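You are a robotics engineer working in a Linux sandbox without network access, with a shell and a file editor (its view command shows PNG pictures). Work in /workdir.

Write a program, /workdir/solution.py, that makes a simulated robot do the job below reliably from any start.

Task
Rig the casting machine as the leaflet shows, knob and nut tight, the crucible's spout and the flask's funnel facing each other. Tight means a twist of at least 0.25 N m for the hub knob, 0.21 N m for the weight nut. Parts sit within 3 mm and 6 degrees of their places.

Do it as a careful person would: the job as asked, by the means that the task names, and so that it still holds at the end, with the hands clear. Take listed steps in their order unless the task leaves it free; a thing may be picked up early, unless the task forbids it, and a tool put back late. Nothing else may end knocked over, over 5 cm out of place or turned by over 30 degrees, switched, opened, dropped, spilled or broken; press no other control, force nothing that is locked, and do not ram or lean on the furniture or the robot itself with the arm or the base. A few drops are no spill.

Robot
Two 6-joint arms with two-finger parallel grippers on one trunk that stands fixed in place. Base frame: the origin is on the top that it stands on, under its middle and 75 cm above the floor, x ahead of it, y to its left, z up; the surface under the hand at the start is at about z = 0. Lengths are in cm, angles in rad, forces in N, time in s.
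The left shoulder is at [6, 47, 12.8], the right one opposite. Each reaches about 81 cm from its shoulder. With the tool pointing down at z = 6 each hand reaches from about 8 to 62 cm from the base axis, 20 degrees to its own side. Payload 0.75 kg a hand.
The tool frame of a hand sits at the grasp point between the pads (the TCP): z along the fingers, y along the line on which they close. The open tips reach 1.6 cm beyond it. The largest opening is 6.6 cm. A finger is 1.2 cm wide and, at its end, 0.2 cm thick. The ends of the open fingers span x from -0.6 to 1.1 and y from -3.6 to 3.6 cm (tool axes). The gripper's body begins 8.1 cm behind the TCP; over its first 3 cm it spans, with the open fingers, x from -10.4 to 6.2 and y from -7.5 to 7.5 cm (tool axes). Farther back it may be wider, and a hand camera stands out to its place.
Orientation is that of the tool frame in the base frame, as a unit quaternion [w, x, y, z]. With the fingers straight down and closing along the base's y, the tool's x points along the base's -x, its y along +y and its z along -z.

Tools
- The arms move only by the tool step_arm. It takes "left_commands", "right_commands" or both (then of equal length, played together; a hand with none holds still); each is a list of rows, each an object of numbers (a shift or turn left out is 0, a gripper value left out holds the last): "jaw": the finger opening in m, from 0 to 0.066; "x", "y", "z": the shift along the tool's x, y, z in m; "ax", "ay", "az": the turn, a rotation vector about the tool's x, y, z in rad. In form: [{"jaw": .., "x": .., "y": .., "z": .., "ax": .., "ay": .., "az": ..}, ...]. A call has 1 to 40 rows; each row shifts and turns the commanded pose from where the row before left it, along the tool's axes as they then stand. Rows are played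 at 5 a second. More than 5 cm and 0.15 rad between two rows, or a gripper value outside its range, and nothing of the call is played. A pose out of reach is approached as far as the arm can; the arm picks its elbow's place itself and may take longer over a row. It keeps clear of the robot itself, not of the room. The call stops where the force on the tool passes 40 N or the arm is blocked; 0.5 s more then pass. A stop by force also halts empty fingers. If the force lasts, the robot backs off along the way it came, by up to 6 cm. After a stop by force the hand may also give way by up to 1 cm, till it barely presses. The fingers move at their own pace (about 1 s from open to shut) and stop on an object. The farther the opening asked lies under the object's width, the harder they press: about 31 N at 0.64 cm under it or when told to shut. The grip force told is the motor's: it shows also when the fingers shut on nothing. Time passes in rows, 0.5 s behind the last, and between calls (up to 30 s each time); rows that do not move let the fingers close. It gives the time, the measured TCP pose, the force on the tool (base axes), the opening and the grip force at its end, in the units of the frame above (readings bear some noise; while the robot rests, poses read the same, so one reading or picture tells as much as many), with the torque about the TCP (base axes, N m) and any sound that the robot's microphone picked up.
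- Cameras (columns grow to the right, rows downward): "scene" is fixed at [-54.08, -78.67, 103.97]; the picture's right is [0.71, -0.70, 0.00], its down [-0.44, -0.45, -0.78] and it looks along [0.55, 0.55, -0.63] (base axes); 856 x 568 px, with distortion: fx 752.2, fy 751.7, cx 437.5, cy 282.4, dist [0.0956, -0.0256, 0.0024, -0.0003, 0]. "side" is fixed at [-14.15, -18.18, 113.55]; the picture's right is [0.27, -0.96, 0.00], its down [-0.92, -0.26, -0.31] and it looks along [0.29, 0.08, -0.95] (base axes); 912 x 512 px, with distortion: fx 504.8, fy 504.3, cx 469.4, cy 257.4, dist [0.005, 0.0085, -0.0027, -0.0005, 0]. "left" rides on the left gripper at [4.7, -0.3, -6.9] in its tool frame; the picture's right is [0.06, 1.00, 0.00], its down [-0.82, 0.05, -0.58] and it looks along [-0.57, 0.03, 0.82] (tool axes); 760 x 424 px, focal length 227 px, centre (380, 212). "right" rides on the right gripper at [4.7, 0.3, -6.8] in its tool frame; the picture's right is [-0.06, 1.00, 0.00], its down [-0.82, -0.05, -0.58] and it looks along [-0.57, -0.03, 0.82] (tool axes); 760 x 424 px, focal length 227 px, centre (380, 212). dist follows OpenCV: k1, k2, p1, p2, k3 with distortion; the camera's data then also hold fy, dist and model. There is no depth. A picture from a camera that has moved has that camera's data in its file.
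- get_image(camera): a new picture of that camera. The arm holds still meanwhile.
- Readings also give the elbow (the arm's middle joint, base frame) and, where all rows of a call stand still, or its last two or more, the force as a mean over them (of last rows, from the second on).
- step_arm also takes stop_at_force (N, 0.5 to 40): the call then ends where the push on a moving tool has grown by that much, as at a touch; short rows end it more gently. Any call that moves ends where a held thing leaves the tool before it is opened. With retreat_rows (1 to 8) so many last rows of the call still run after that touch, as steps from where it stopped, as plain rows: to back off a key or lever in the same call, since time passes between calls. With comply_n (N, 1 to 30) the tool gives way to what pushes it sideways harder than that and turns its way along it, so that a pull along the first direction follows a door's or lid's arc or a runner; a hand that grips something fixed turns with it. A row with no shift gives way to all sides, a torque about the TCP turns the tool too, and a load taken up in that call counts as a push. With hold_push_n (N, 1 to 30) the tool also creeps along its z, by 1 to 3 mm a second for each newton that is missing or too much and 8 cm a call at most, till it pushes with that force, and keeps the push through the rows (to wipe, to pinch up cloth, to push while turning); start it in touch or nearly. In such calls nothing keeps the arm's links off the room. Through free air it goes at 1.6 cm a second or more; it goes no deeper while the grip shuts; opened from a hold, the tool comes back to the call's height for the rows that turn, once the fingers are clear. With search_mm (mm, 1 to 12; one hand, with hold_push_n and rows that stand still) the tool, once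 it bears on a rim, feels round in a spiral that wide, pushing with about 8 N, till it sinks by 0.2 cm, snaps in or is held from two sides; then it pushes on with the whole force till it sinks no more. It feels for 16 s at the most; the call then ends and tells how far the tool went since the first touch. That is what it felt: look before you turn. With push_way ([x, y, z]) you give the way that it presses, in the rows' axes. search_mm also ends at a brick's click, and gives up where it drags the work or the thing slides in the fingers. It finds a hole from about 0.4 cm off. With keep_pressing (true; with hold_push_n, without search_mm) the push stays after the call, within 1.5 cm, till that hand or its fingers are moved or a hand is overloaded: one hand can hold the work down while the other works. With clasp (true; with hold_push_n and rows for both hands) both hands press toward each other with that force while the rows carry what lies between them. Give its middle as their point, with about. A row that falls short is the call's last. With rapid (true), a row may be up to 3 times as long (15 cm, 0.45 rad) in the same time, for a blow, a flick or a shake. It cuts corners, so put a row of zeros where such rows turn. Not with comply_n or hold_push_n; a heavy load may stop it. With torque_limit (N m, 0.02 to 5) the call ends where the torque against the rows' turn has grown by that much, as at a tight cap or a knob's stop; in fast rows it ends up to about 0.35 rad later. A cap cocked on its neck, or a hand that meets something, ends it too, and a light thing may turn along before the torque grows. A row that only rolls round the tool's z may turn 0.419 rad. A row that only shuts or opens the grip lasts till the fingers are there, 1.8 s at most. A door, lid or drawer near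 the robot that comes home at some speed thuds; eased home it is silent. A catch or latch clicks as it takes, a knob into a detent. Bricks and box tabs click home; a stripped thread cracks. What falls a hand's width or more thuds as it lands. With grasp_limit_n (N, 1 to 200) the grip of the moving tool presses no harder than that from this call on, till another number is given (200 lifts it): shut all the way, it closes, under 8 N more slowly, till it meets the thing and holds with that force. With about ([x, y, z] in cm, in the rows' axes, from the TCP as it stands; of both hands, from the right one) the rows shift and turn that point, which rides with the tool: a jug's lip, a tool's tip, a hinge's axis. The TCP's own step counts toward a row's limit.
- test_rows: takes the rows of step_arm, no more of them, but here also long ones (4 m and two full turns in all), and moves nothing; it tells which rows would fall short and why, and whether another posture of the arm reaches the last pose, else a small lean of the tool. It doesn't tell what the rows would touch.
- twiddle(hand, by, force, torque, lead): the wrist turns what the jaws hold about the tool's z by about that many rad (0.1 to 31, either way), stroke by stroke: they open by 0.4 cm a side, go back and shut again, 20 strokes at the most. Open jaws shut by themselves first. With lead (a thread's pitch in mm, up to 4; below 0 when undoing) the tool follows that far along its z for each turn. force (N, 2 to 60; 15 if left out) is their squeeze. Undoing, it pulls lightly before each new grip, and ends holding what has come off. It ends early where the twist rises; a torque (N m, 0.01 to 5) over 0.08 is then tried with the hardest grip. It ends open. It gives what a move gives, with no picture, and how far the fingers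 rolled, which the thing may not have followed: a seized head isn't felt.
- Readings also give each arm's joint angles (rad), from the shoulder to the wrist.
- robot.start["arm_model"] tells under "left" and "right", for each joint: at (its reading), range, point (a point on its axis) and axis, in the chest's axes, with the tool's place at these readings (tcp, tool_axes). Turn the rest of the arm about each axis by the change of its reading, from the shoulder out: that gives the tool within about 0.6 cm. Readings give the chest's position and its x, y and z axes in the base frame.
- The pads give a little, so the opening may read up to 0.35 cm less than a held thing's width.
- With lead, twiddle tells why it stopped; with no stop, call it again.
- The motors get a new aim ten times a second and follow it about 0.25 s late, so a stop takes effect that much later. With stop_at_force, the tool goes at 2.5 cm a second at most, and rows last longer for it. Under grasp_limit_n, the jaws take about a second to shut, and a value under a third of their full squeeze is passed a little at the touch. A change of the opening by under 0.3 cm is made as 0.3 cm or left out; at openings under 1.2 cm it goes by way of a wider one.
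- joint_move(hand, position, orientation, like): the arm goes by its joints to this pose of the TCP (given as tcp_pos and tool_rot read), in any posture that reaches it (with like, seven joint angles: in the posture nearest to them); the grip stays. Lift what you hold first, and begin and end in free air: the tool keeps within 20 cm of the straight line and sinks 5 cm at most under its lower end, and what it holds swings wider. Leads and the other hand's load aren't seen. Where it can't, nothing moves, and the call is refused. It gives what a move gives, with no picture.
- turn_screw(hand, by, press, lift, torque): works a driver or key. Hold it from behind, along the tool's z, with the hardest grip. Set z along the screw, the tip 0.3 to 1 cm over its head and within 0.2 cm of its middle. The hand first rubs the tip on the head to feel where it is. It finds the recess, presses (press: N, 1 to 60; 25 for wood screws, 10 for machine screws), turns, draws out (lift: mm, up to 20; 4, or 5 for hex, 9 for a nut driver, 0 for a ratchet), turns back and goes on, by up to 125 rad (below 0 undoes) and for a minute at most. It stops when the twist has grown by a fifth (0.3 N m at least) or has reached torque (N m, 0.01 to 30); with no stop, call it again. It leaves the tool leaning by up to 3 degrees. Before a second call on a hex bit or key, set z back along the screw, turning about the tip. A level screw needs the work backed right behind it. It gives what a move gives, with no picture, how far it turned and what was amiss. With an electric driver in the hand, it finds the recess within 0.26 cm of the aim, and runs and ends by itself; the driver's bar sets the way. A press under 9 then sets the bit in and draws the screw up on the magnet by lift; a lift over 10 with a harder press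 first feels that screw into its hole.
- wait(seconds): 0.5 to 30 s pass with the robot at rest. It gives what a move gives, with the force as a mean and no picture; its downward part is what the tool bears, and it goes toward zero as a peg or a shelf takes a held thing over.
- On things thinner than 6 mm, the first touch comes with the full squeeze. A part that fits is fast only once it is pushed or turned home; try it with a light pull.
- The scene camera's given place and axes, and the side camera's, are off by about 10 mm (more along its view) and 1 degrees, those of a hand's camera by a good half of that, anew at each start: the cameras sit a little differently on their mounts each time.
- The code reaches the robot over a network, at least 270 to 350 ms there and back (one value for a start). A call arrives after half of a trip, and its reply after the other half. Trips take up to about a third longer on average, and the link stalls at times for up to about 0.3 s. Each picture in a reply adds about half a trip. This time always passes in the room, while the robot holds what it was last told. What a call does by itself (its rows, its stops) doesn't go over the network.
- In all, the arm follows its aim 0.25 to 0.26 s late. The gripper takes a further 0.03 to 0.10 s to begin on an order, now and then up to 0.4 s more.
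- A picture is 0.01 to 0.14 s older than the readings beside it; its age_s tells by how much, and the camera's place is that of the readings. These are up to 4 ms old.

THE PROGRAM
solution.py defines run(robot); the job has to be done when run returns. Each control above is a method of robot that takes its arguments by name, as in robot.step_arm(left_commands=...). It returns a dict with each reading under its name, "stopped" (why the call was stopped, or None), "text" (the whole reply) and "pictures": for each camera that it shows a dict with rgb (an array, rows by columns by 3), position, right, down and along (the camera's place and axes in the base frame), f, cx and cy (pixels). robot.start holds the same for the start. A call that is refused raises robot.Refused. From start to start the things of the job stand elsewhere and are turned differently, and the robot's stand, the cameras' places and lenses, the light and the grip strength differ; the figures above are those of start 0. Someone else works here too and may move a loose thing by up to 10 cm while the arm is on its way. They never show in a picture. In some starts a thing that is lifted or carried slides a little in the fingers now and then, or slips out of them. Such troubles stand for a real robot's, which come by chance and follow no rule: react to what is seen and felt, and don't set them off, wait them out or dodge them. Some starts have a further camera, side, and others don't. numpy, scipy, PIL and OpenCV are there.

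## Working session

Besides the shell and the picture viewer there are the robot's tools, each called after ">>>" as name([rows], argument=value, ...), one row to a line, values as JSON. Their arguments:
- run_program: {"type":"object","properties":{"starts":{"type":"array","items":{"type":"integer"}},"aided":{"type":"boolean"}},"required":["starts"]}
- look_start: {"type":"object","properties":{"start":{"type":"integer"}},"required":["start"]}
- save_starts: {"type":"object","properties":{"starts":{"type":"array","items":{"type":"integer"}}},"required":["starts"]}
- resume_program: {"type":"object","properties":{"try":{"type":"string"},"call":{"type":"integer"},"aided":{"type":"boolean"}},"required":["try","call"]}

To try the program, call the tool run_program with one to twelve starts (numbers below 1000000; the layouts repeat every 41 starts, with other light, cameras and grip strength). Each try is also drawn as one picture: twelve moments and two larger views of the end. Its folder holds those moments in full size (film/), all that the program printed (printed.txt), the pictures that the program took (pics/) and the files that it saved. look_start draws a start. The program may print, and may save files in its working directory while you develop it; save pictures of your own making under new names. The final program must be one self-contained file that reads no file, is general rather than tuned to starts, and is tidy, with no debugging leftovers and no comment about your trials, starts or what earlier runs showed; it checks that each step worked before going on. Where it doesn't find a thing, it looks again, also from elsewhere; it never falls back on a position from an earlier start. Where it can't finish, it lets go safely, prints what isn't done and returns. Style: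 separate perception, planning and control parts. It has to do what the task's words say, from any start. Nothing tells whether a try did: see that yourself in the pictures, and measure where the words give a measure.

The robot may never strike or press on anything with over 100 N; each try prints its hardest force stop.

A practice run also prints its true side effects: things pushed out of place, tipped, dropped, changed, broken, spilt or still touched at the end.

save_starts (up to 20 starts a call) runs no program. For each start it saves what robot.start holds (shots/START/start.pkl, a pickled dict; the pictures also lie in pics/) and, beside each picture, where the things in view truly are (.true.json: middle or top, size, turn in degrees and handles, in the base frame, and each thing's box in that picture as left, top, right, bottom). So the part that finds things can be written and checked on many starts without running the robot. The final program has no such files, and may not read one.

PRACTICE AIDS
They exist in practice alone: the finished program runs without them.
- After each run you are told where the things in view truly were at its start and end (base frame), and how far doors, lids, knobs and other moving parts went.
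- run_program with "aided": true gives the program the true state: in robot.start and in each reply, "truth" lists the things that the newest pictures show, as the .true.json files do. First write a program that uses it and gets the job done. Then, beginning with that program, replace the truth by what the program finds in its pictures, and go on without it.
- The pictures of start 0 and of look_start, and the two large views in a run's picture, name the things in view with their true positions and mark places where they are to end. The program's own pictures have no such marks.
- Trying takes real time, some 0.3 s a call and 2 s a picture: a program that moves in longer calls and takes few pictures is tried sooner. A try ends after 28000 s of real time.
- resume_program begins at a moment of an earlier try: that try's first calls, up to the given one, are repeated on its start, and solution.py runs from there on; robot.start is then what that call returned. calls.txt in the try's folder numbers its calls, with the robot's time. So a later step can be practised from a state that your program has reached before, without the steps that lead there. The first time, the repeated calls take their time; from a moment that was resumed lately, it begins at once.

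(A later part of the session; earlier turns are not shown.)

```bash
cd /workdir && cat src/r_job.py src/g_track.py src/e_scene.py x_dev.py
```

```text
# ======================================================================================
# The job
# ======================================================================================

SURVEY = [(33, 22, 24, 0, 0), (35, 26, 23, 0, 0.45), (30, 10, 23, -90, 0.1), (30, 30, 24, -80, -0.1),
          (25, 12, 24, -170, 0.0), (17, 20, 23, -175, 0.3), (31, 30, 24, 90, 0.0), (32, 46, 24, 85, 0.25)]
ANY_TILT, ANY_LEVEL = [0, 0.35, 0.7, 1.1, 1.57], [1.0, 4.0, 6.5, 9.0, 11.5]
PATIENCE = 12


class Job:
    """Surveys the table, and then works through the leaflet's steps."""

    def __init__(self, robot):
        self.hands = [Hand(robot, side) for side in ("left", "right")]
        self.scene = Scene([hand.eye for hand in self.hands])
        self.planner = Planner(self.scene)
        for hand in self.hands:
            hand.scene = self.scene

    def take(self, arm):
        """Gives one hand the room."""
        self.hands[1 - arm].park()
        return self.hands[arm]

    def survey(self):
        scene, shots = self.scene, []
        for arm in (0, 1):
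            hand, pictures = self.take(arm), []
            for x, y, z, yaw, nod in SURVEY:
                hand.travel(tool_pose([x, hand.sign * y, z], hand.sign * np.radians(yaw)) @ pose(rotation=turn(-nod * Y)), hand.OPEN)
                pictures.append((hand.picture(), hand.q))
            hand.eye.find_mount([picture for picture, _ in pictures], hand.gap)
            shots += [Shot(picture, hand.eye, q, hand.OPEN) for picture, q in pictures]
            hand.eye.find_table_tint(shots[-len(SURVEY):])
        if not scene.find_base(shots):
            raise Trouble("the machine's base does not show")
        scene.find_top(shots)
        for attempt in range(3):
            if not scene.find_parts(shots, scene.missing(), ANY_TILT if attempt else ANY_TILT[:2]) and attempt:
                break
            scene.refine(shots)
        scene.heights = clutter(shots, scene.things, scene.top)
        D("missing", [kind.name for kind in scene.missing()])

    def views_of(self, point, count, toward=None):
        """Takes shots of a point from different sides."""
        obstacles, taken = self.scene.obstacles(), []
        options = [viewpoints(hand.eye, point, obstacles, toward) for hand in self.hands]
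        arm = max((0, 1), key=lambda i: min(len(options[i]), 60) + 5 * (not self.hands[i].parked))
        hand = self.take(arm)
        for tool in options[arm]:
            camera = (tool @ hand.eye.mount)[:3, 3]
            if len(taken) < count and all(np.linalg.norm(camera - other) > 7 for other in taken):
                taken.append(camera)
                hand.travel(tool, hand.OPEN)
                yield hand.look()

    def search(self, kind, around=None):
        """Looks for a missing thing from nearby: around a point first, if one is given, and then all over the table."""
        points = [np.array([x, y, 0.0]) for x in (18, 42) for y in (-36, -12, 12, 36)]
        if around is not None:
            points = [around, *sorted(points, key=lambda point: np.linalg.norm(point - around))]
        shots = []
        for point in points:
            shots += self.views_of(point * [1, 1, 0] + (10 if kind is BAR else 6) * Z, 2 if shots else 4)
            nearby = sorted(shots, key=lambda shot: np.linalg.norm(shot.camera[:3, 3] - point))[:6]
            within = np.linalg.norm(Plan.SPOTS - point[:2], axis=2) < 25
            found = any(self.scene.find_parts(nearby, [kind], ANY_TILT, within, levels) for levels in ((), ANY_LEVEL))
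            D("search", kind.name, point, [(thing.pose[:3, 3], "%.2f" % tilt(thing.pose), TRUTH(thing)) for thing in self.scene.loose(kind)])
            if found:
                return

    def tell_ends(self, flask):
        for shot in self.views_of(flask.core, 4, flask.pose[:3, 0]):
            if not fit_loose(self.scene, flask, shot, 0.8):
                return self.lose(flask)
            if find_funnel(self.scene, flask, shot):
                flask.ends_known = True
                return
        raise Trouble("the flask's ends do not show")

    def lose(self, thing):
        D("lost", thing.kind.name)
        self.scene.things.remove(thing)
        self.search(thing.kind, thing.core)

    def confirm(self, step, thing, shots):
        """Whether a thing shows at a step's place, in one of the shots or else in new ones; if it shows nowhere, it is sought."""
        scene, shown = self.scene, False
        for shot in itertools.chain(shots, self.views_of(thing.core, 3)):
            if fit_machine(scene, shot, shaky=STEPS[2] not in scene.mounted):
                place = self.planner.target(step, self.planner.offset(step, thing.pose)[1])
                if fit_mounted(scene, thing, [shot], place):
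                    shown = True
                    D("placed", step.kind.name, mmdeg(self.planner.offset(step, thing.pose)[0]), TRUTH(thing))
                    if self.planner.seated(step, thing.pose):
                        return True
        scene.mounted.pop(step, None)
        if not shown:
            self.lose(thing)
        return False

    def inspect(self):
        """Makes sure that the parts which no nut holds down are still at their places."""
        free = list(itertools.takewhile(lambda step: not step.twist, [step for step in STEPS[::-1] if step in self.scene.mounted]))
        shots = list(self.views_of(self.scene.mounted[free[0]].core, 1)) if free else []
        for step in free:
            self.confirm(step, self.scene.mounted[step], shots)

    def carry_out(self, move, step):
        hand, thing = self.take(move.arm), move.thing
        guided = move.spot is None and self.planner.guided(step, thing.pose)
        if not hand.pick(thing, move.way, 0 if guided else self.planner.rise(thing)):
            self.lose(thing)
        elif move.spot is not None:
            hand.set_down(move.spot)
        else:
            hand.mount(step, functools.partial(self.planner.target, step, move.angle))
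            if self.confirm(step, thing, [hand.look()]):
                self.scene.mounted[step] = thing

    def advance(self, step):
        """Does the next thing on the way to a step."""
        scene = self.scene
        if not scene.loose(step.kind):
            return self.search(step.kind)
        for thing in scene.loose(step.kind):
            if not thing.ends_known:
                return self.tell_ends(thing)
            if not step.twist and self.planner.seated(step, thing.pose) and self.confirm(step, thing, []):
                scene.mounted[step] = thing
                return
        move = self.planner.choose(step)
        D("=====", step.kind.name, ":", move.thing.kind.name, "cost %.1f" % move.cost, move.choice, move.angle, None if move.spot is None else move.spot[:3, 3], move.thing.pose[:3, 3], "tilt %.2f" % tilt(move.thing.pose))
        if move.cost > 70:
            raise Trouble("the %s cannot be reached" % move.thing.kind.name)
        try:
            self.carry_out(move, step)
        except Trouble:
            self.planner.note_setback(move)
            raise

    def recover(self):
        """Gets the hands free and clear after a trouble: a load is set down, and one that fell is sought."""
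        for arm, hand in enumerate(self.hands):
            thing = hand.load
            if thing:
                hand.relax()
                thing.pose = hand.tool @ hand.hold
                if not hand.aloft:
                    hand.let_go()
                elif hand.gap > 0.5:
                    hand.lift(self.planner.rise(thing) - 2)
                    hand.set_down(self.planner.resting_place(arm, thing, hand.hold))
                else:
                    hand.let_go()
                    self.lose(thing)
                    self.inspect()
            elif not hand.parked:
                hand.withdraw(4)

    def attempt(self, action, *arguments):
        """Does something, and recovers from the troubles that it meets."""
        for _ in range(4):
            try:
                return action(*arguments)
            except Trouble as trouble:
                print("Trouble:", trouble)
                D("TROUBLE", trouble, [state(hand) for hand in self.hands])
                action, arguments = self.recover, ()

    def work(self):
        self.survey()
        for kind in self.scene.missing():
            self.attempt(self.search, kind)
        tries = collections.Counter()
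        while self.planner.pending():
            step = self.planner.pending()[0]
            tries[step] += 1
            if tries[step] > PATIENCE or any(hand.load for hand in self.hands):
                break
            self.attempt(self.advance, step)
            if not self.planner.pending():
                self.attempt(self.inspect)

    def finish(self):
        """Lets go of what is still held, low over the table, and takes the hands out of the way."""
        for hand in self.hands:
            if hand.load:
                with contextlib.suppress(Trouble):
                    hand.press(hand.tool, -Z, hand.tool[2, 3])
                with contextlib.suppress(Trouble):
                    hand.let_go()
            self.attempt(hand.park)
        pending = self.planner.pending()
        print("Not mounted: " + ", ".join(step.kind.name for step in pending) if pending else "The machine is rigged.")


def main(robot):
    job = Job(robot)
    try:
        job.work()
    except Trouble as trouble:
        print("Trouble:", trouble)
    job.finish()


def fit_loose(scene, thing, shot, reach):
    """Fits a thing that is known to within reach, and notes its pose if it is still there."""
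    others, lean = scene.bodies(but=[thing], near=thing.middle), 0.1 if tilt(thing.pose) > 0.02 else 0.01
    guess = slide([shot], thing.shape, thing.pose, lattice((reach, reach, reach / 2), reach / 8), others)[0]
    fit = fit_edges([shot], thing.shape, guess, [reach / 2, reach / 2, reach / 4, lean, lean, 0.1], others, (5, 3, 2),
                    prior=thing.pose, about=thing.core)
    fit.cover = cover([shot], thing.kind, fit.pose, others)
    D("  loose", thing.kind.name, "sup %.2f cov %.2f n %d" % (fit.support, fit.cover, fit.count), mmdeg(difference(fit.pose, thing.pose)))
    if fit.support < 0.45 or fit.cover < 0.4 or fit.count < 30:
        return False
    thing.pose = fit.pose
    return True


def fit_held(scene, thing, shot, holds, known):
    """A held thing's pose in the tool's frame; it was at one of holds, but may have slid or swung between the pads.

    known tells whether that hold was itself found in a picture.
    """
    view, shape, pinch = shot.from_tool(), thing.shape, np.array([PAD, 0, 1.0])
    others = [(body, inverse(shot.tool) @ where) for body, where in scene.bodies([thing], near=shot.tool[:3, 3])]
    sigma, reaches = ([0.03] * 3 + [0.01] * 3, (3, 2)) if known else ([0.15, 0.08, 0.1, 0.02, 0.05, 0.03], (7, 4, 2))
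    steady = max((fit_edges([view], shape, hold, sigma, others, reaches, about=pinch) for hold in holds), key=evidence)
    swings = [pose(pinch, turn(angle * Y)) @ pose(-pinch) @ holds[-1] for angle in np.arange(-0.6, 0.61, 0.1)]
    trials = [slide([view], shape, guess, lattice((1.2, 0.1, 1.2), 0.08), others, min(steady.count / 2, 60)) for guess in swings]
    moved = max((fit_edges([view], shape, guess, [0.3, 0.05, 0.3, 0.02, 0.2, 0.03], others, (4, 3, 2), about=pinch)
                 for guess, _ in sorted(trials, key=lambda trial: -trial[1])[:3]), key=evidence)
    D("  held sup %.2f n %d" % (steady.support, steady.count), mmdeg(difference(steady.pose, holds[0])), "moved %.2f n %d" % (moved.support, moved.count), mmdeg(difference(moved.pose, holds[0])))
    return moved if evidence(moved) > evidence(steady) + 0.05 * steady.count + 3 else steady


def fit_machine(scene, shot, shaky=False):
    """Moves the machine to where this shot shows it; gives the share of its outline that was found.

    shaky tells that the casting arm may have moved on the hub.
    """
    machine, bar = [scene.base, *scene.mounted.values()], scene.mounted.get(STEPS[0])
    frame, believed = machine[:2], shot.camera
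    rest = [thing for thing in scene.things if thing not in frame and thing.may_show_in(shot)]
    scene.base.expect(*[1e-3] * 3, *[1e-4] * 3)
    if bar:
        bar.expect(*([0.05, 0.05, 0.1, 0.02, 0.02, 0.03] if shaky else [0.01] * 3 + [0.002] * 3))
    shot.sigma = np.array([0.2] * 3 + [0.005] * 3)
    matches = adjust([shot], frame, [], (9, 5, 3, 2), rest)
    support = sum(match.support(thing.pose) * match.count for thing, match in matches) / max(sum(m.count for _, m in matches), 60)
    change, shot.camera = believed @ inverse(shot.camera), believed
    D("  machine %.2f" % support, [(m.count, round(m.support(t.pose), 2)) for t, m in matches], mmdeg(difference(change @ machine[0].pose, machine[0].pose)), mmdeg(difference(bar.pose, bar.expected)) if bar else "")
    if support > 0.4:
        for thing in machine:
            thing.pose = change @ thing.pose
    return support > 0.4


def fit_mounted(scene, thing, shots, place):
    """Fits a part that was let go at or over its place; tells whether it shows there."""
    others = scene.bodies(but=[thing], near=thing.middle)
    guesses = [place, thing.pose, slide(shots, thing.shape, place, lattice((0.4, 0.4, 2), 0.08) + [0, 0, 1.5], others)[0]]
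    fits = [fit_edges(shots, thing.shape, guess, [0.15, 0.15, 0.15, 0.05, 0.05, 0.05], others, (5, 3, 2)) for guess in guesses]
    fit = max(fits, key=lambda found: found.support + 0.04 * (found is fits[0]))
    fit.cover = cover(shots, thing.kind, fit.pose, others)
    D("  mounted", thing.kind.name, "cov %.2f" % fit.cover, [("%.2f" % f.support, f.count, mmdeg(difference(f.pose, place))) for f in fits])
    if fit.support < 0.47 or fit.cover < 0.3:
        return False
    thing.pose = fit.pose
    return True


def find_funnel(scene, flask, shot):
    """Turns the flask's pose so that its funnel is at -x, if the shot shows either end; the other end is plain."""
    way = np.sign((shot.camera[:3, 3] - flask.core) @ flask.pose[:3, 0])
    spots = lattice((0, 1.9, 1.9), 0.15)
    spots = spots[np.linalg.norm(spots, axis=1) < 1.9]
    points = apply(flask.pose, spots + way * FLASK_END * X)
    shown = shot.inside(shot.pixel(points)) & ~shot.hidden(points, scene.bodies(but=[flask]))
    if shown.mean() < 0.7 or way * unit(shot.camera[:3, 3] - points.mean(axis=0)) @ flask.pose[:3, 0] < 0.35:
        return False
    light, ramp = np.log(shot.light(shot.pixel(points[shown])[None])[0].mean(axis=1) + 0.005), spots[shown] + X
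    roughness = np.std(light - ramp @ np.linalg.lstsq(ramp, light, rcond=None)[0])
    D("  funnel", way, "%.3f" % roughness, shown.mean())
    if 0.1 < roughness < 0.15:
        return False
    if (roughness > 0.15) == (way > 0):
        flask.pose = flask.pose @ pose(rotation=turn(np.pi * Z))
    return True


class Thing:
    """One body in the room: its pose, and what is expected of that pose."""

    def __init__(self, kind, where):
        self.kind, self.shape, self.pose = kind, kind.shape, where
        lean = 0.3 if tilt(where) > 0.005 else 0.005
        self.ends_known = kind is not FLASK
        self.expected, self.sigma = where, np.array([3, 3, 3, lean, lean, 0.3])

    @property
    def body(self):
        return self.shape, self.pose

    @property
    def core(self):
        return apply(self.pose, self.kind.core)

    @property
    def middle(self):
        return apply(self.pose, self.shape.ball[0])

    def may_show_in(self, view):
        depth, radius = view.depth(self.middle), self.shape.ball[1]
        return (depth > -radius / 2 and np.linalg.norm(self.middle - view.camera[:3, 3]) < 45 + radius
                and view.inside(view.pixel(self.middle), -view.f * radius / max(depth, 1)))

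    def expect(self, *sigma):
        self.expected, self.sigma = self.pose, np.array(sigma, float)

    def prior(self):
        return self.sigma, difference(self.expected, self.pose)

    def nudge(self, change):
        self.pose = nudged(self.pose, change)
import pickle, time, os, traceback, sys
np.set_printoptions(precision=2,suppress=True,linewidth=170)
class EndOfRecord(BaseException): pass
def records(folder):
    with open(folder+'/record.pkl','rb') as f:
        while True:
            try: yield pickle.load(f)
            except EOFError: return
class Refused(Exception): pass
class Proxy:
    """records the replies; can replay the first calls of an earlier record"""
    def __init__(self,robot,folder=None,upto=10**9,record=True):
        self.robot=robot; self.n=0; self.upto=upto if folder else 0; self.truth={}; self.last=None
        self.Refused=robot.Refused if robot else Refused
        self.old=records(folder) if folder else None
        self.start=next(self.old) if folder else dict(robot.start)
        self.f=open('record.pkl','wb') if record else None
        self.save(self.start); self.note(self.start)
    def save(self,x):
        if self.f: pickle.dump(x,self.f); self.f.flush()
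    def note(self,r):
        self.last=r
        if r.get('truth'): self.truth=r['truth']
    def __getattr__(self,name):
        def call(**kw):
            self.n+=1
            if self.n<=self.upto:
                try: oname,okw,r=next(self.old)
                except StopIteration: raise EndOfRecord()
                if oname!=name: print('REPLAY MISMATCH',self.n,oname,name); raise EndOfRecord()
            else:
                if self.robot is None: raise EndOfRecord()
                try: r=dict(getattr(self.robot,name)(**kw))
                except self.robot.Refused as e: r=dict(refused=str(e))
            self.save((name,kw,r))
            if 'refused' in r: raise self.Refused(r['refused'])
            self.note(r); return r
        return call
PROXY=None; LOGF=sys.stdout
def D(*a):
    if PROXY.n>=PROXY.upto or PROXY.robot is None: print('[%d]'%PROXY.n,*a,flush=True,file=LOGF)
def mmdeg(d): return np.round(d*[10,10,10,57.3,57.3,57.3],1)
def run(robot):
    global PROXY,LOGF
    LOGF=open('log.txt','w')
    cfg=open('/workdir/resume.txt').read().split() if os.path.exists('/workdir/resume.txt') and 'arm_model' not in robot.start or robot.start['clock']>0.5 else []
    PROXY=Proxy(robot,'/workdir/runs/'+cfg[0],int(cfg[1])) if cfg else Proxy(robot)
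    t0=time.process_time()
    try: main(PROXY)
    except Exception: traceback.print_exc(file=LOGF); print(traceback.format_exc()[-200:])
    import resource
    print('calls',PROXY.n,'cpu %.0f'%(time.process_time()-t0),'MB',resource.getrusage(0).ru_maxrss//1024)

def state(A): return 'gap %.2f/%.0f F %s Tz %.2f j5 %.2f'%(A.gap,A.reply[A.side+'_finger_force'],np.round(A.force,1),A.reply[A.side+'_ft_torque'][2],A.q[5])
def TRUTH(thing):
    c=[t for t in PROXY.truth if thing.kind.name.split()[-1] == t['name'].split()[-1].replace('counter','')]
    if not c: return ''
    t=min(c,key=lambda t:np.linalg.norm(thing.middle-t['centre'])); return 'truth',t['centre'],t['yaw'],t['tilt']
```

```bash
cd /workdir && cat src/f_find.py
```

```text
LOOSE, FLAT = np.array([1, 1, 1, 0.3, 0.3, 0.3]), np.array([1, 1, 1, 1e-3, 1e-3, 0.3])


class Plan:
    """A grid over the table top, onto which pictures are laid."""

    PITCH = 0.5
    LOW, HIGH = np.array([-10.0, -76.0]), np.array([74.0, 82.0])
    SPOTS = np.dstack(np.meshgrid(*map(np.arange, LOW, HIGH, (PITCH, PITCH)), indexing="ij"))
    FARTHEST = 55.0

    def __init__(self, shots, known):
        """What the known things cover in the shots is left out."""
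        self.shots = shots
        self.colours = [shot.colours * ~shot.silhouette([thing.body for thing in known], 2) for shot in shots]

    @classmethod
    def cells(cls, points):
        cells = np.round((points[..., :2] - cls.LOW) / cls.PITCH).astype(int)
        return tuple(np.moveaxis(np.clip(cells, 0, np.array(cls.SPOTS.shape[:2]) - 1), -1, 0))

    def layer(self, z):
        """The colour flags that each shot shows at each spot at the height z."""
        points = np.dstack([self.SPOTS, np.full(self.SPOTS.shape[:2], z)])
        return np.array([shot.look_up(colours, points) * (np.linalg.norm(points - shot.camera[:3, 3], axis=2) < self.FARTHEST)
                         for shot, colours in zip(self.shots, self.colours)])

    def share(self, colour, z):
        """The share of the shots that show the colour at each spot at the height z."""
        flags = self.layer(z)
        return (((flags & colour) > 0).sum(axis=0) / ((flags > 0).sum(axis=0) + 0.25)).astype(np.float32)

    def patches(self, kind, levels, count, within=True):
        """The places, with their turns, that look most like a patch of this kind's colour and size at one of the levels."""
        length, width = kind.patch
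        yaws = np.arange(0, np.pi, 0.04) if length > 2 * width else [0.0]
        offsets = lattice((length / 2 + 2, length / 2 + 2, 0), self.PITCH)
        shares, responses = [self.share(kind.colour, z) for z in levels], []
        for yaw in yaws:
            along, across = np.abs(offsets @ turn(yaw * Z))[:, :2].T
            outside = np.hypot(np.maximum(along - (length - width) / 2, 0), across) - width / 2
            core, rim = outside < 0.1, (outside > 0.6) & (outside < 2)
            kernel = (core / core.sum() - 0.8 * rim / rim.sum()).reshape(int(len(offsets) ** 0.5), -1).T
            responses += [cv2.filter2D(share, -1, kernel) for share in shares]
        response, best = np.max(responses, axis=0) * within, np.argmax(responses, axis=0)
        for _ in range(count):
            peak = np.unravel_index(np.argmax(response), response.shape)
            if response[peak] < 0.12:
                return
            yield np.r_[self.SPOTS[peak], levels[best[peak] % len(levels)]], yaws[best[peak] // len(levels)]
            response[np.linalg.norm(self.SPOTS - self.SPOTS[peak], axis=2) < max(0.4 * length, 2.5)] = 0


def attitudes(kind, yaw, tilts):
    """Rotations in which a thing may lie, leaning by each of the tilts."""
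    if kind is BAR:
        return [turn((yaw + end) * Z) @ turn(way * lean * X) for end in (0, np.pi) for lean in tilts for way in {1, -1 if lean else 1}]
    yaws = np.arange(0, kind.period - 0.01, np.pi / 12) if kind.period else [0.0]
    leans = [lean * np.array([np.cos(a), np.sin(a), 0]) for lean in tilts
             for a in np.linspace(0, 2 * np.pi, max(1, round(13 * np.sin(lean))), endpoint=False)]
    return [turn(lean) @ turn(yaw * Z) for lean in leans for yaw in yaws]


def cover(shots, kind, where, others):
    """The share of a thing's visible surface that has its colour."""
    skin = kind.shape.skin[kind.shape.skin[:, 2] > 7.7] if kind is ROD else kind.shape.skin
    middle = skin.mean(axis=0)
    points = apply(where, middle + 0.85 * (skin[::len(skin) // 150 + 1] - middle))
    flags = np.concatenate([shot.look_up(shot.colours, points[~shot.hidden(points, others)]) for shot in shots])
    return ((flags & kind.colour) > 0).sum() / max((flags > 0).sum(), 10)


def best_views(shots, point, count):
    """The shots that show a point from nearest by."""
    around = point + lattice(1.5, (1.5, 1.5, 3))
    merits = [(shot.look_up(shot.colours, around) > 0).mean() / np.linalg.norm(shot.camera[:3, 3] - point) for shot in shots]
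    return [shots[i] for i in np.argsort(merits)[::-1][:count] if merits[i] > 0.006]


def examine(shots, kind, spot, yaw, tilts, others=()):
    """Fits a thing of this kind to what shows at a spot; gives the likeliest Fit."""
    shape, large = kind.shape, kind.patch[0] > 10
    shots, rise = best_views(shots, spot, 8 if large else 5), 0.76 if spot[2] == kind.level else 1.51
    shifts = (lattice((4, 1.2, rise), (0.4, 0.2, 0.25), turn(yaw * Z)) if kind is BAR else
              lattice((3.6, 3.6, rise), (0.3, 0.3, 1.5)) if large else lattice((1.4, 1.4, rise), (0.2, 0.2, 0.3)))
    trials = []
    for rotation in attitudes(kind, yaw, tilts):
        x, y, z = spot - rotation @ kind.core
        trials.append(slide(shots[:3], shape, pose([x, y, max(0.6 - shape.lowest(rotation), z - 1.2)], rotation), shifts, others))
    fits = [Fit(pose(spot))]
    for guess, _ in sorted(trials, key=lambda trial: -trial[1])[:5]:
        if large:
            guess = fit_edges(shots, shape, guess, [1, 1, 2, 0.2, 0.2, 0.2], others, (14, 10, 6, 4)).pose
        if kind is BAR:
            guess = slide(shots, shape, guess, lattice((6, 0.3, 0.3), 0.15, guess[:3, :3]), others)[0]
        fits.append(fit_edges(shots, shape, guess, LOOSE, others, (5, 3, 2)))
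    return settle(shots, kind, max(fits, key=lambda fit: fit.support), others)


def settle(shots, kind, fit, others):
    """The fit with its colour judged, or one that has the thing lie flat if that is about as good."""
    where = fit.pose
    if kind is FLASK:
        where = fit.pose = pose(where[:3, 3], turn(swing(where[:3, 2], Z - where[2, 0] * where[:3, 0])) @ where[:3, :3])
    if fit.count and tilt(where) < 0.5 and kind is not BASE:
        top = pose([0, 0, kind.shape.hulls[0][:, 2].max() * (kind is not FLASK)])
        guess = nudged(where @ top, np.r_[0, 0, 0, swing(where[:3, 2], Z)]) @ inverse(top)
        flat = fit_edges(shots, kind.shape, guess, FLAT, others, (4, 3, 2))
        fit = flat if flat.support > fit.support - 0.05 else fit
    fit.cover = cover(shots, kind, fit.pose, others) if fit.count else 0.0
    return fit


def opened(mask, *size):
    return cv2.morphologyEx(mask.astype(np.uint8), cv2.MORPH_OPEN, np.ones(size)) > 0


def grown(mask, *size):
    return cv2.dilate(mask.astype(np.uint8), np.ones(size)) > 0


def clutter(shots, known, top):
    """How high the things stand, at each spot of the plan, that are neither the base nor a part.

    What a shot shows bare table through is free, and so is what lies over a broad wooden board.
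    Whatever stands up from such a board may be thin and tall, and whatever stands wide across
    the far side is a leaflet that leans back.
    """
    plan = Plan(shots, known)
    wooden = ~grown(~grown(plan.share(WOOD, 1.0) > 0.4, 11, 11), 11, 11)
    boards = grown(opened(wooden, 15, 15), 5, 5)
    for i, colours in enumerate(plan.colours):
        bare, low = (~grown((colours & flags) == 0, 4, 4) for flags in (BARE, BARE | WOOD))
        plan.colours[i] = (colours & SEEN) * ((colours & BARE) == 0) + BARE * bare + WOOD * low

    def filled(z, free):
        flags = np.bitwise_or.reduce(plan.layer(z))
        return ((flags & SEEN) > 0) & ((flags & free) == 0)

    taken = np.zeros_like(top)
    for thing in known:
        taken[Plan.cells(apply(thing.pose, thing.shape.skin))] = True
    taken = grown(taken, 3, 3)
    foot = (opened(filled(0.4, BARE) & ~taken, 3, 3) | filled(0.8, BARE) & wooden) & (top | (Plan.SPOTS[..., 0] > 0))
    heights, stack = np.where(foot | opened(wooden, 15, 15), 1.0, 0.0), foot & ~taken
    for z in np.arange(1.6, 18, 0.8):
        stack = opened(foot & grown(stack, 3, 3) & np.where(boards | (z > 2.5), filled(z, WOOD), filled(z, BARE)), 3, 3)
        heights[stack] = z + 0.4
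    heights[opened((heights > 3.5) & boards, 3, 3)] = 17
    cards = grown(opened(filled(1.6, WOOD) & (Plan.SPOTS[..., 0] > 30), 9, 49), 9, 5) & foot
    return np.where(cards, np.minimum(CARD_SLOPE * Plan.PITCH * np.cumsum(cards, axis=0), CARD_HEIGHT), heights)


class Scene:
    """What is known of the room: the base, the parts, and whatever else stands on the table."""

    def __init__(self, eyes):
        self.eyes, self.things, self.base, self.mounted = eyes, [], None, {}
        self.top = np.ones(Plan.SPOTS.shape[:2], bool)
        self.heights = np.zeros(self.top.shape)

    def all_of(self, kind):
        return [thing for thing in self.things if thing.kind is kind]

    def loose(self, kind=None):
        return [thing for thing in self.things[1:] if kind in (None, thing.kind) and thing not in self.mounted.values()]

    def bodies(self, but=(), near=None):
        return [thing.body for thing in self.things if thing not in but
                and (near is None or np.linalg.norm(thing.middle - near) < thing.shape.ball[1] + 8)]

    def missing(self):
        return [kind for kind in PARTS if len(self.all_of(kind)) < kind.count]

    def obstacles(self, but=(), more=()):
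        """Points on everything that stands on the table, but for some things and with more bodies."""
        beside = cv2.erode(self.heights, np.ones((3, 3)))
        points = [np.c_[Plan.SPOTS[self.heights > 0], self.heights[self.heights > 0]]]
        for z in np.arange(0.5, CARD_HEIGHT, 1.0):
            side = (self.heights > z) & (beside < z)
            points.append(np.c_[Plan.SPOTS[side], np.full(side.sum(), z)])
        points += [apply(where, shape.skin) for shape, where in self.bodies(but) + list(more)]
        return cKDTree(np.vstack(points))

    def find_base(self, shots):
        """Finds the base in each shot by itself, and learns the arms' errors from that; gives the shots that show it."""
        fits = {}
        for shot in shots:
            for spot, yaw in Plan([shot], []).patches(BASE, [2.0], 2):
                fit = examine([shot], BASE, spot, yaw, [0])
                if fit.support > 0.5 and fit.cover > 0.4 and fit.count > 200:
                    fits[shot] = fit
                    break
        agreeing = [[shot for shot in fits if np.all(abs(difference(fits[shot].pose, fit.pose)) < [7, 7, 7, 0.25, 0.25, 0.25])]
                    for fit in fits.values()]
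        showing = max(agreeing, key=len, default=[])
        if showing:
            first = fits[showing[0]].pose
            self.base = Thing(BASE, pose(first[:3, 3] * [1, 1, 0], turn(heading(first[:3, 0]) * Z)))
            self.base.sigma = np.array([9, 9, 0.01, 1e-3, 1e-3, 1])
            self.things = [self.base]
            for shot in showing:
                shot.camera = self.base.pose @ inverse(fits[shot].pose) @ shot.camera
            adjust(showing, self.things, self.eyes, (2, 2))
            for shot in set(shots) - set(showing):
                shot.camera = shot.eye.camera(shot.q)
        return showing

    def find_top(self, shots):
        """Finds how far the table top goes."""
        bare = cv2.morphologyEx((Plan(shots, []).share(BARE, 0) > 0.5).astype(np.uint8), cv2.MORPH_OPEN, np.ones((7, 7)))
        _, labels, stats, _ = cv2.connectedComponentsWithStats(bare)
        wide = bare * (stats[labels, cv2.CC_STAT_AREA] * Plan.PITCH ** 2 > 150).astype(np.uint8)
        self.top = cv2.fillConvexPoly(np.zeros_like(bare), cv2.convexHull(cv2.findNonZero(wide)), 1) > 0

    def find_parts(self, shots, kinds, tilts, within=True, levels=()):
        """Adds the things of these kinds that the shots show, on the table or at the levels; tells whether there were any."""
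        before = len(self.things)
        for kind in kinds:
            doubtful, wanted = [], kind.count - len(self.all_of(kind))
            for spot, yaw in Plan(shots, self.things).patches(kind, [kind.level, *levels], wanted + 5, self.top & within):
                fit = examine(shots, kind, spot, yaw, tilts[:2] if kind is BAR else tilts[:1], self.bodies(near=spot))
                if fit.support > 0.62 and self.credible(kind, fit):
                    self.things.append(Thing(kind, (fit if kind.period else self.leaning(shots, kind, fit, spot, tilts[:2])).pose))
                elif fit.cover > 0.5 or levels:
                    doubtful.append((fit, spot, 0 if levels else -fit.support * fit.cover))
                if len(self.all_of(kind)) == kind.count:
                    break
            for fit, spot, _ in sorted(doubtful, key=lambda doubt: doubt[2])[:wanted + 1]:
                if len(self.all_of(kind)) < kind.count:
                    fit = self.leaning(shots, kind, fit, spot, tilts)
                    if self.credible(kind, fit):
                        self.things.append(Thing(kind, fit.pose))
        return len(self.things) > before

    def refine(self, shots):
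        """Fits the things, the cameras and the arms' errors to all the shots together."""
        adjust(shots, self.things, self.eyes, (6, 4, 3))
        for i, thing in enumerate(self.things):
            if thing is not self.base:
                views, others = best_views(shots, thing.core, 6), self.bodies(but=[thing])
                fit = fit_edges(views, thing.shape, thing.pose, LOOSE, others, (3, 2))
                self.things[i] = Thing(thing.kind, settle(views, thing.kind, fit, others).pose)
        adjust(shots, self.things, self.eyes, (2, 2))

    def leaning(self, shots, kind, fit, spot, tilts):
        """The better of a fit and one that has the thing lean."""
        if kind is BAR or len(tilts) < 2:
            return fit
        other = examine(shots, kind, spot, 0, tilts[1:], self.bodies(near=spot))
        return other if other.support > fit.support + 0.02 and self.credible(kind, other) else fit

    def credible(self, kind, fit):
        taken = any(np.linalg.norm(thing.core - apply(fit.pose, kind.core)) < 1.5 for thing in self.things)
        floor = fit.pose[2, 3] + kind.shape.lowest(fit.pose[:3, :3])
        shown = fit.support > 0.55 and fit.count > 90 or fit.support > 0.46 and fit.count > 400 and fit.cover > 0.8
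        return shown and fit.cover > 0.55 and -0.6 < floor < 14 and not taken
```

```bash
cd /workdir && cat src/c_models.py src/b1_shape.py
```

```text
# ======================================================================================
# What the things look like
#
# Each body's origin is the middle of its underside. The machine's x axis runs from the
# spindle toward the flask, and every part's x axis lies that way once it is mounted.
# ======================================================================================

HUB_TOP, SPINDLE_TOP = 6.2, 9.6
SOCKET, SOCKET_TOP = np.array([5.19, -3.65]), 3.55
BAR_THICKNESS, BAR_BALANCE, DRIVE_PIN = 1.2, 3.0, -2.5
STUD, STUD_TOP = -11.5, 6.8
CARRIAGE_AT, CRADLE_AT, PLATE_AT, PIN_SPREAD = 7.2, 14.2, 17.3, 1.4
CARD_SLOPE, CARD_HEIGHT = 3.0, 27.0
FLASK_END, PAD = 2.745, 0.35
THREAD = 0.15 / (2 * np.pi)
ALONG_X = turn(Y * np.pi / 2)


def base_shape():
    s = Shape(0.2)
    s.lathe([(7.6, 0), (7.6, 0.58)], rims=(0, 1))
    s.lathe([(5.04, 0.58), (4.86, 4.0), (4.5, 4.7), (3.8, 5.0)], limbs=(0,))
    s.lathe([(3.18, 5.0), (3.18, HUB_TOP - 0.13), (3.05, HUB_TOP)], rims=(1,))
    s.lathe([(0.49, HUB_TOP), (0.49, SPINDLE_TOP - 0.1), (0.39, SPINDLE_TOP)], rims=(2,), limbs=(0,))
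    s.lathe([(0.27, HUB_TOP), (0.27, 7.0)], pose([DRIVE_PIN, 0, 0]), rims=(0,), limbs=(0,))
    socket = pose([*SOCKET, 0])
    s.lathe([(0.9, 0.58), (0.9, SOCKET_TOP)], socket, rims=(1,), limbs=(0,), hollows=[s.bore(0.475, 1, SOCKET_TOP, socket)])
    s.circle(0.475, SOCKET_TOP, socket)
    for angle in np.radians([-90, -135, 135, 45]):
        s.circle(0.42, 0.78, pose([6.5 * np.cos(angle), 6.5 * np.sin(angle), 0]))
    return s


def bar_shape():
    s, t, drive = Shape(0.2), BAR_THICKNESS, pose([DRIVE_PIN, 0, 0])
    _, top = s.block((-14.2, -1.81, 0), (PLATE_AT + 0.5, 1.81, t), [s.bore(0.51, 0, t), s.bore(0.31, 0, t, drive)])
    for i in (0, 2, 3):
        s.line(top[i], top[(i + 1) % 4])
    s.circle(0.51, t)
    s.circle(0.31, t, drive)
    bottom, top = s.block((PLATE_AT - 0.03, -2.68, t), (PLATE_AT + 0.48, 2.68, 7.37))
    s.loop(top)
    for a, b in zip(bottom, top):
        s.line(a, b)
    s.lathe([(0.39, t), (0.39, STUD_TOP - 0.08), (0.31, STUD_TOP)], pose([STUD, 0, 0]), rims=(0, 2), limbs=(0,))
    for x in np.add.outer([CARRIAGE_AT, CRADLE_AT], [-PIN_SPREAD, PIN_SPREAD]).flat:
        s.lathe([(0.285, t), (0.285, t + 0.8)], pose([x, 0, 0]), rims=(0,), limbs=(0,))
    return s


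def ring_shape(profile, hole, rims, limbs=(0,), boss=None):
    s, height = Shape(), profile[-1][1]
    s.lathe(profile, rims=rims, limbs=limbs, hollows=[s.bore(hole, 0, height)])
    s.circle(hole, height)
    if boss:
        s.lathe([(boss, 0), (boss, profile[0][1])], rims=(0,), limbs=(0,), hollows=[s.bore(hole, 0, height)])
    return s


def washer_shape():
    return ring_shape([(1.49, 0), (1.49, 0.78), (1.47, 0.8)], 0.57, rims=(2,), limbs=())


def weight_shape():
    return ring_shape([(2.28, 0.05), (2.28, 1.3), (2.24, 1.38)], 0.49, rims=(0, 2))


def knob_shape():
    return ring_shape([(2.0, 0.85), (2.0, 2.05), (1.86, 2.2)], 0.68, rims=(0, 1, 2), boss=1.15)


def nut_shape():
    return ring_shape([(1.48, 0.52), (1.48, 1.55), (1.45, 1.6)], 0.44, rims=(0, 2), boss=0.88)


def carriage_shape():
    s, holes = Shape(), [pose([x, 0, 0]) for x in (-PIN_SPREAD, PIN_SPREAD)]
    bottom, top = s.block((-2.4, -2.4, 0), (2.4, 2.4, 0.9), [s.bore(0.35, 0, 0.9, hole) for hole in holes])
    s.box_edges(bottom, top)
    for hole in holes:
        s.circle(0.35, 0.9, hole)
    s.lathe([(2.22, 0.9), (2.22, 1.77), (2.19, 1.8)], rims=(1,), limbs=(0,), hollows=[s.bore(1.8, 0.9, 1.8)])
    s.circle(1.8, 1.8)
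    return s


def cradle_shape():
    s, holes = Shape(), [pose([x, 0, 0]) for x in (-PIN_SPREAD, PIN_SPREAD)]
    s.block((-2.4, -2.6, 0), (2.4, 2.6, 0.9), [s.bore(0.355, 0, 0.9, hole) for hole in holes])
    for hole in holes:
        s.circle(0.355, 0.9, hole)
    section = np.array([(-2.6, 0), (-2.6, 2.7), (-0.82, 0.9), (0.82, 0.9), (2.6, 2.7), (2.6, 0)])
    for way in (-1, 1):
        s.solid(np.array([(x, way * y, z) for x in (-2.4, 2.4) for y, z in ((0.82, 0.9), (2.6, 0.9), (2.6, 2.7))]))
    s.box_edges(np.c_[np.full(6, -2.4), section], np.c_[np.full(6, 2.4), section])
    return s


def flask_shape():
    s = Shape()
    s.lathe([(2.49, -FLASK_END), (2.49, FLASK_END)], pose(rotation=ALONG_X), rims=(0, 1), limbs=(0,))
    return s


def crucible_shape():
    s = Shape()
    well = [s.turned([(1.28, 0.68), (2.04, 3.71)], outer=True)]
    s.lathe([(1.57, 0), (1.9, 2.5)], rims=(0,), limbs=(0,), hollows=well)
    s.lathe([(1.9, 2.5), (2.43, 3.67), (2.35, 3.7)], rims=(1,), hollows=well)
    s.circle(2.03, 3.7)
    s.circle(1.28, 0.68)
    s.lathe([(0.69, 2.3), (0.69, 3.82)], pose([0, 0, 2.82], ALONG_X), rims=(1,), limbs=(0,))
    return s


def rod_shape():
    s = Shape()
    s.lathe([(0.7, 7.7), (0.7, 9.82), (0.55, 10)], rims=(0, 1), limbs=(0,))
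    s.lathe([(0.4, 0.1), (0.4, 7.7)], rims=(0,), limbs=(0,))
    s.lathe([(0.3, 0), (0.4, 0.1)])
    return s


def finger_edges(gap):
    """The fingers' sharp outline, in the tool's frame."""
    s = Shape()
    for way in (-1, 1):
        front, back, outer, heel, shin = ([x, way * (gap / 2 + y), z] for x, y, z in (
            (0.865, 0, 1.6), (-0.105, 0, 1.6), (0.865, 0.13, 1.6), (-2.66, 0.72, -5.4), (1.78, 2.225, -3.0)))
        s.line(front, back)
        s.line(back, heel)
        s.line(outer, shin)
    return s


@functools.lru_cache(maxsize=8)
def finger_solids(gap):
    """The fingers, a little enlarged, as far as they block the hand camera's view."""
    blade = [(0.95, -0.06, 1.68), (-0.19, -0.06, 1.68), (0.95, 0.2, 1.68), (-0.19, 0.2, 1.68),
             (-2.76, 0.62, -5.4), (2.3, 0.5, -5.4), (2.4, 3.4, -5.4), (-2.76, 3.4, -5.4)]
    root = [(x, y, z) for y in (0.55, 3.4) for x, z in ((0.4, -3), (1.9, -3.2), (2.5, -3.8), (2.8, -4.6), (2.8, -9),
                                                        (-2.8, -9), (-2.8, -5.5))]
    s = Shape()
    for way in (-1, 1):
        for corners in (blade, root):
            s.solid((np.array(corners) + [0, gap / 2, 0]) * [1, way, 1])
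    return s


def finger_sweep(width, gap):
    """The room that the fingers take as they open from width to gap."""
    s = Shape()
    for way in (-1, 1):
        s.solid(np.array([(x, way * y, z) for back, front, thick, z in ((-0.15, 0.92, 0.2, 1.6), (-1.85, 1.9, 2.3, -3))
                          for x in (back, front) for y in (width / 2, gap / 2 + thick)]))
        s.block((-3.3, way * (width / 2), -8), (2.7, way * (gap / 2 + 2.5), -3))
    return s


def hand_shape():
    """The gripper behind its fingers: rail, camera, the bracket opposite to it, and wrist."""
    s = Shape()
    s.block((-3, -7.5, -11), (2.8, 7.5, -7.9))
    s.block((2, -1.3, -10), (6.5, 1.3, -6.8))
    s.block((-10.6, -3, -16), (-2, 3, -10))
    s.block((-3.5, -3.5, -24), (3.5, 3.5, -11))
    return s


HAND = hand_shape()
SEEN, BARE, WOOD, RED, GREEN, BLUE, YELLOW, GREY, PALE, DARK = 1 << np.arange(10, dtype=np.uint16)


class Kind:
    """A sort of thing.

    colour is the flag that most of it shows, patch the length and width that it covers at the height
    level when it stands on the table, and period the turn about its z after which it looks the same.
    """

    def __init__(self, name, shape, colour, patch, level, period=2 * np.pi, count=1):
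        self.name, self.shape, self.colour, self.patch, self.level = name, shape, colour, patch, level
        self.period, self.count = period, count
        self.core = shape.hulls[0].mean(axis=0)


BASE = Kind("base", base_shape(), GREEN, (13, 13), 0.6)
BAR = Kind("casting arm", bar_shape(), GREY, (30, 3.5), 1.5)
WASHER = Kind("washer", washer_shape(), PALE, (2.6, 2.6), 1.2, period=0)
KNOB = Kind("hub knob", knob_shape(), DARK, (3.6, 3.6), 2.0, period=0)
WEIGHT = Kind("weight", weight_shape(), RED, (4, 4), 1.4, period=0, count=3)
NUT = Kind("weight nut", nut_shape(), YELLOW, (2.6, 2.6), 1.6, period=0)
CARRIAGE = Kind("carriage", carriage_shape(), BLUE, (4.6, 4.6), 1.2, period=np.pi)
CRADLE = Kind("cradle", cradle_shape(), DARK, (4.8, 4.8), 1.4, period=np.pi)
FLASK = Kind("flask", flask_shape(), GREY, (5, 5), 2.8, period=np.pi)
CRUCIBLE = Kind("crucible", crucible_shape(), GREY, (4.2, 4.2), 3.0)
ROD = Kind("stop rod", rod_shape(), YELLOW, (1.4, 1.4), 9.8, period=0)
PARTS = BAR, WEIGHT, CARRIAGE, ROD, NUT, CRUCIBLE, CRADLE, KNOB, FLASK, WASHER


class Shape:
    """A rigid body: convex solids with hollows, and the edges that a camera may see of it."""

    SIDES = 24

    def __init__(self, spacing=0.1):
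        self.spacing = spacing
        self.solids, self.hulls, self.cones = [], [], []
        self.points, self.tangents = np.zeros((0, 3)), np.zeros((0, 3))

    def line(self, a, b):
        a, b = np.array(a, float), np.array(b, float)
        count = max(2, int(round(np.linalg.norm(b - a) / self.spacing)))
        self.add_edge(a + np.outer((np.arange(count) + 0.5) / count, b - a), np.tile(unit(b - a), (count, 1)))

    def loop(self, corners):
        for a, b in zip(corners, np.roll(corners, -1, axis=0)):
            self.line(a, b)

    def box_edges(self, near, far):
        self.loop(near)
        self.loop(far)
        for a, b in zip(near, far):
            self.line(a, b)

    def circle(self, radius, z, frame=np.eye(4)):
        count = max(16, int(2 * np.pi * radius / self.spacing))
        a = np.arange(count) * 2 * np.pi / count
        self.add_edge(apply(frame, np.c_[radius * np.cos(a), radius * np.sin(a), np.full(count, z)]),
                      np.c_[-np.sin(a), np.cos(a), np.zeros(count)] @ frame[:3, :3].T)

    def add_edge(self, points, tangents):
        self.points, self.tangents = np.vstack([self.points, points]), np.vstack([self.tangents, tangents])

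    def turned(self, profile, frame=np.eye(4), outer=False):
        """The corners of a polyhedron that stands for a turned profile of (radius, z)."""
        a = np.arange(self.SIDES) * 2 * np.pi / self.SIDES
        grow = 1 / np.cos(np.pi / self.SIDES) if outer else 1
        return apply(frame, np.vstack([np.c_[grow * r * np.cos(a), grow * r * np.sin(a), np.full(a.size, z)]
                                       for r, z in profile]))

    def lathe(self, profile, frame=np.eye(4), rims=(), limbs=(), hollows=()):
        """A turned solid; rims and limbs number the profile's corners and sides that show as edges."""
        self.solid(self.turned(profile, frame), hollows)
        for i in rims:
            self.circle(*profile[i], frame)
        self.cones += [(frame, profile[i], profile[i + 1]) for i in limbs]

    def bore(self, radius, z0, z1, frame=np.eye(4)):
        return self.turned([(radius, z0 - 0.01), (radius, z1 + 0.01)], frame, outer=True)

    def block(self, low, high, hollows=()):
        """A box; gives its bottom corners and its top corners."""
        foot = np.array([[low[0], low[1]], [high[0], low[1]], [high[0], high[1]], [low[0], high[1]]], float)
        bottom, top = np.c_[foot, np.full(4, low[2])], np.c_[foot, np.full(4, high[2])]
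        self.solid(np.vstack([bottom, top]), hollows)
        return bottom, top

    def solid(self, corners, hollows=()):
        middle = (corners.min(axis=0) + corners.max(axis=0)) / 2
        radius = np.linalg.norm(corners - middle, axis=1).max()
        self.solids.append((middle, radius, self.faces(corners), [self.faces(h) for h in hollows]))
        self.hulls.append(corners)

    @staticmethod
    def faces(corners):
        return np.unique(ConvexHull(corners).equations.round(5), axis=0).astype(np.float32)

    def ball(self):
        """The middle and the radius of a ball around the whole body."""
        corners = np.vstack(self.hulls + [self.points])
        middle = (corners.min(axis=0) + corners.max(axis=0)) / 2
        return middle, np.linalg.norm(corners - middle, axis=1).max()

    def skin(self):
        """Points all over the outside of the solids, about 0.4 cm apart."""
        points = []
        for corners in self.hulls:
            for a, b, c in corners[ConvexHull(corners).simplices]:
                count = int(max(np.linalg.norm(b - a), np.linalg.norm(c - a), np.linalg.norm(c - b)) / 0.3) + 1
                u, v = np.array(np.triu_indices(count + 1)) / count
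                points.append(a + np.outer(u, b - a) + np.outer(1 - v, c - a))
        points = np.vstack(points)
        return points[np.unique(np.round(points / 0.4), axis=0, return_index=True)[1]]

    def clearance(self, poses, points):
        """For each of an array of poses, how far the body stays from the points and from the table."""
        gaps = np.full(len(poses), 5.0)
        for (middle, radius, faces, _), corners in zip(self.solids, self.hulls):
            gaps = np.minimum(gaps, (poses[:, 2, :3] @ corners.T).min(axis=1) + poses[:, 2, 3])
            for i, near in enumerate(points.query_ball_point(poses[:, :3, :3] @ middle + poses[:, :3, 3], radius + 2)):
                if near:
                    local = (points.data[near] - poses[i, :3, 3]) @ poses[i, :3, :3]
                    gaps[i] = min(gaps[i], (local @ faces[:, :3].T + faces[:, 3]).max(axis=1).min())
        return gaps

    def lowest(self, rotation):
        """The height of the lowest point over the origin when the body is so turned."""
        return min((corners @ rotation[2]).min() for corners in self.hulls)

    def edges(self, eye):
        """Points on the edges and on the limbs as seen from eye, with their directions."""
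        points, tangents = [self.points], [self.tangents]
        for frame, (r0, z0), (r1, z1) in self.cones:
            e = apply(inverse(frame), eye)
            ratio = (r0 + (r1 - r0) * (e[2] - z0) / (z1 - z0)) / max(np.hypot(e[0], e[1]), 1e-6)
            if abs(ratio) < 1:
                count = max(2, int(abs(z1 - z0) / self.spacing))
                for a in heading(e) + np.array([-1, 1]) * np.arccos(ratio):
                    p, q = apply(frame, [[r * np.cos(a), r * np.sin(a), z] for r, z in ((r0, z0), (r1, z1))])
                    points.append(p + np.outer((np.arange(count) + 0.5) / count, q - p))
                    tangents.append(np.tile(unit(q - p), (count, 1)))
        return np.vstack(points), np.vstack(tangents)

    def hides(self, eye, points, least=0.04):
        """Which of the points this body hides from eye (all in the body's own frame)."""
        rays = (points - eye).astype(np.float32)
        length = np.linalg.norm(rays, axis=1)
        hidden = np.zeros(len(points), bool)
        for middle, radius, faces, hollows in self.solids:
            to = middle - eye
            along = np.clip(rays @ to / length, 0, length)
            near = np.flatnonzero(~hidden & (to @ to - 2 * along * (rays @ to) / length + along ** 2 < radius ** 2))
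            if near.size:
                enter, leave = self.span(faces, eye, rays[near], 0.0, 1.0)
                inside = np.maximum(leave - enter, 0)
                for hollow in hollows:
                    a, b = self.span(hollow, eye, rays[near], enter, leave)
                    inside -= np.maximum(b - a, 0)
                hidden[near] = inside * length[near] > least
        return hidden

    @staticmethod
    def span(faces, eye, rays, enter, leave):
        rate = rays @ faces[:, :3].T
        rate[np.abs(rate) < 1e-9] = 1e-9
        at = -(faces[:, :3] @ eye.astype(np.float32) + faces[:, 3]) / rate
        return (np.maximum(np.where(rate < 0, at, -np.inf).max(axis=1), enter),
                np.minimum(np.where(rate > 0, at, np.inf).min(axis=1), leave))
```

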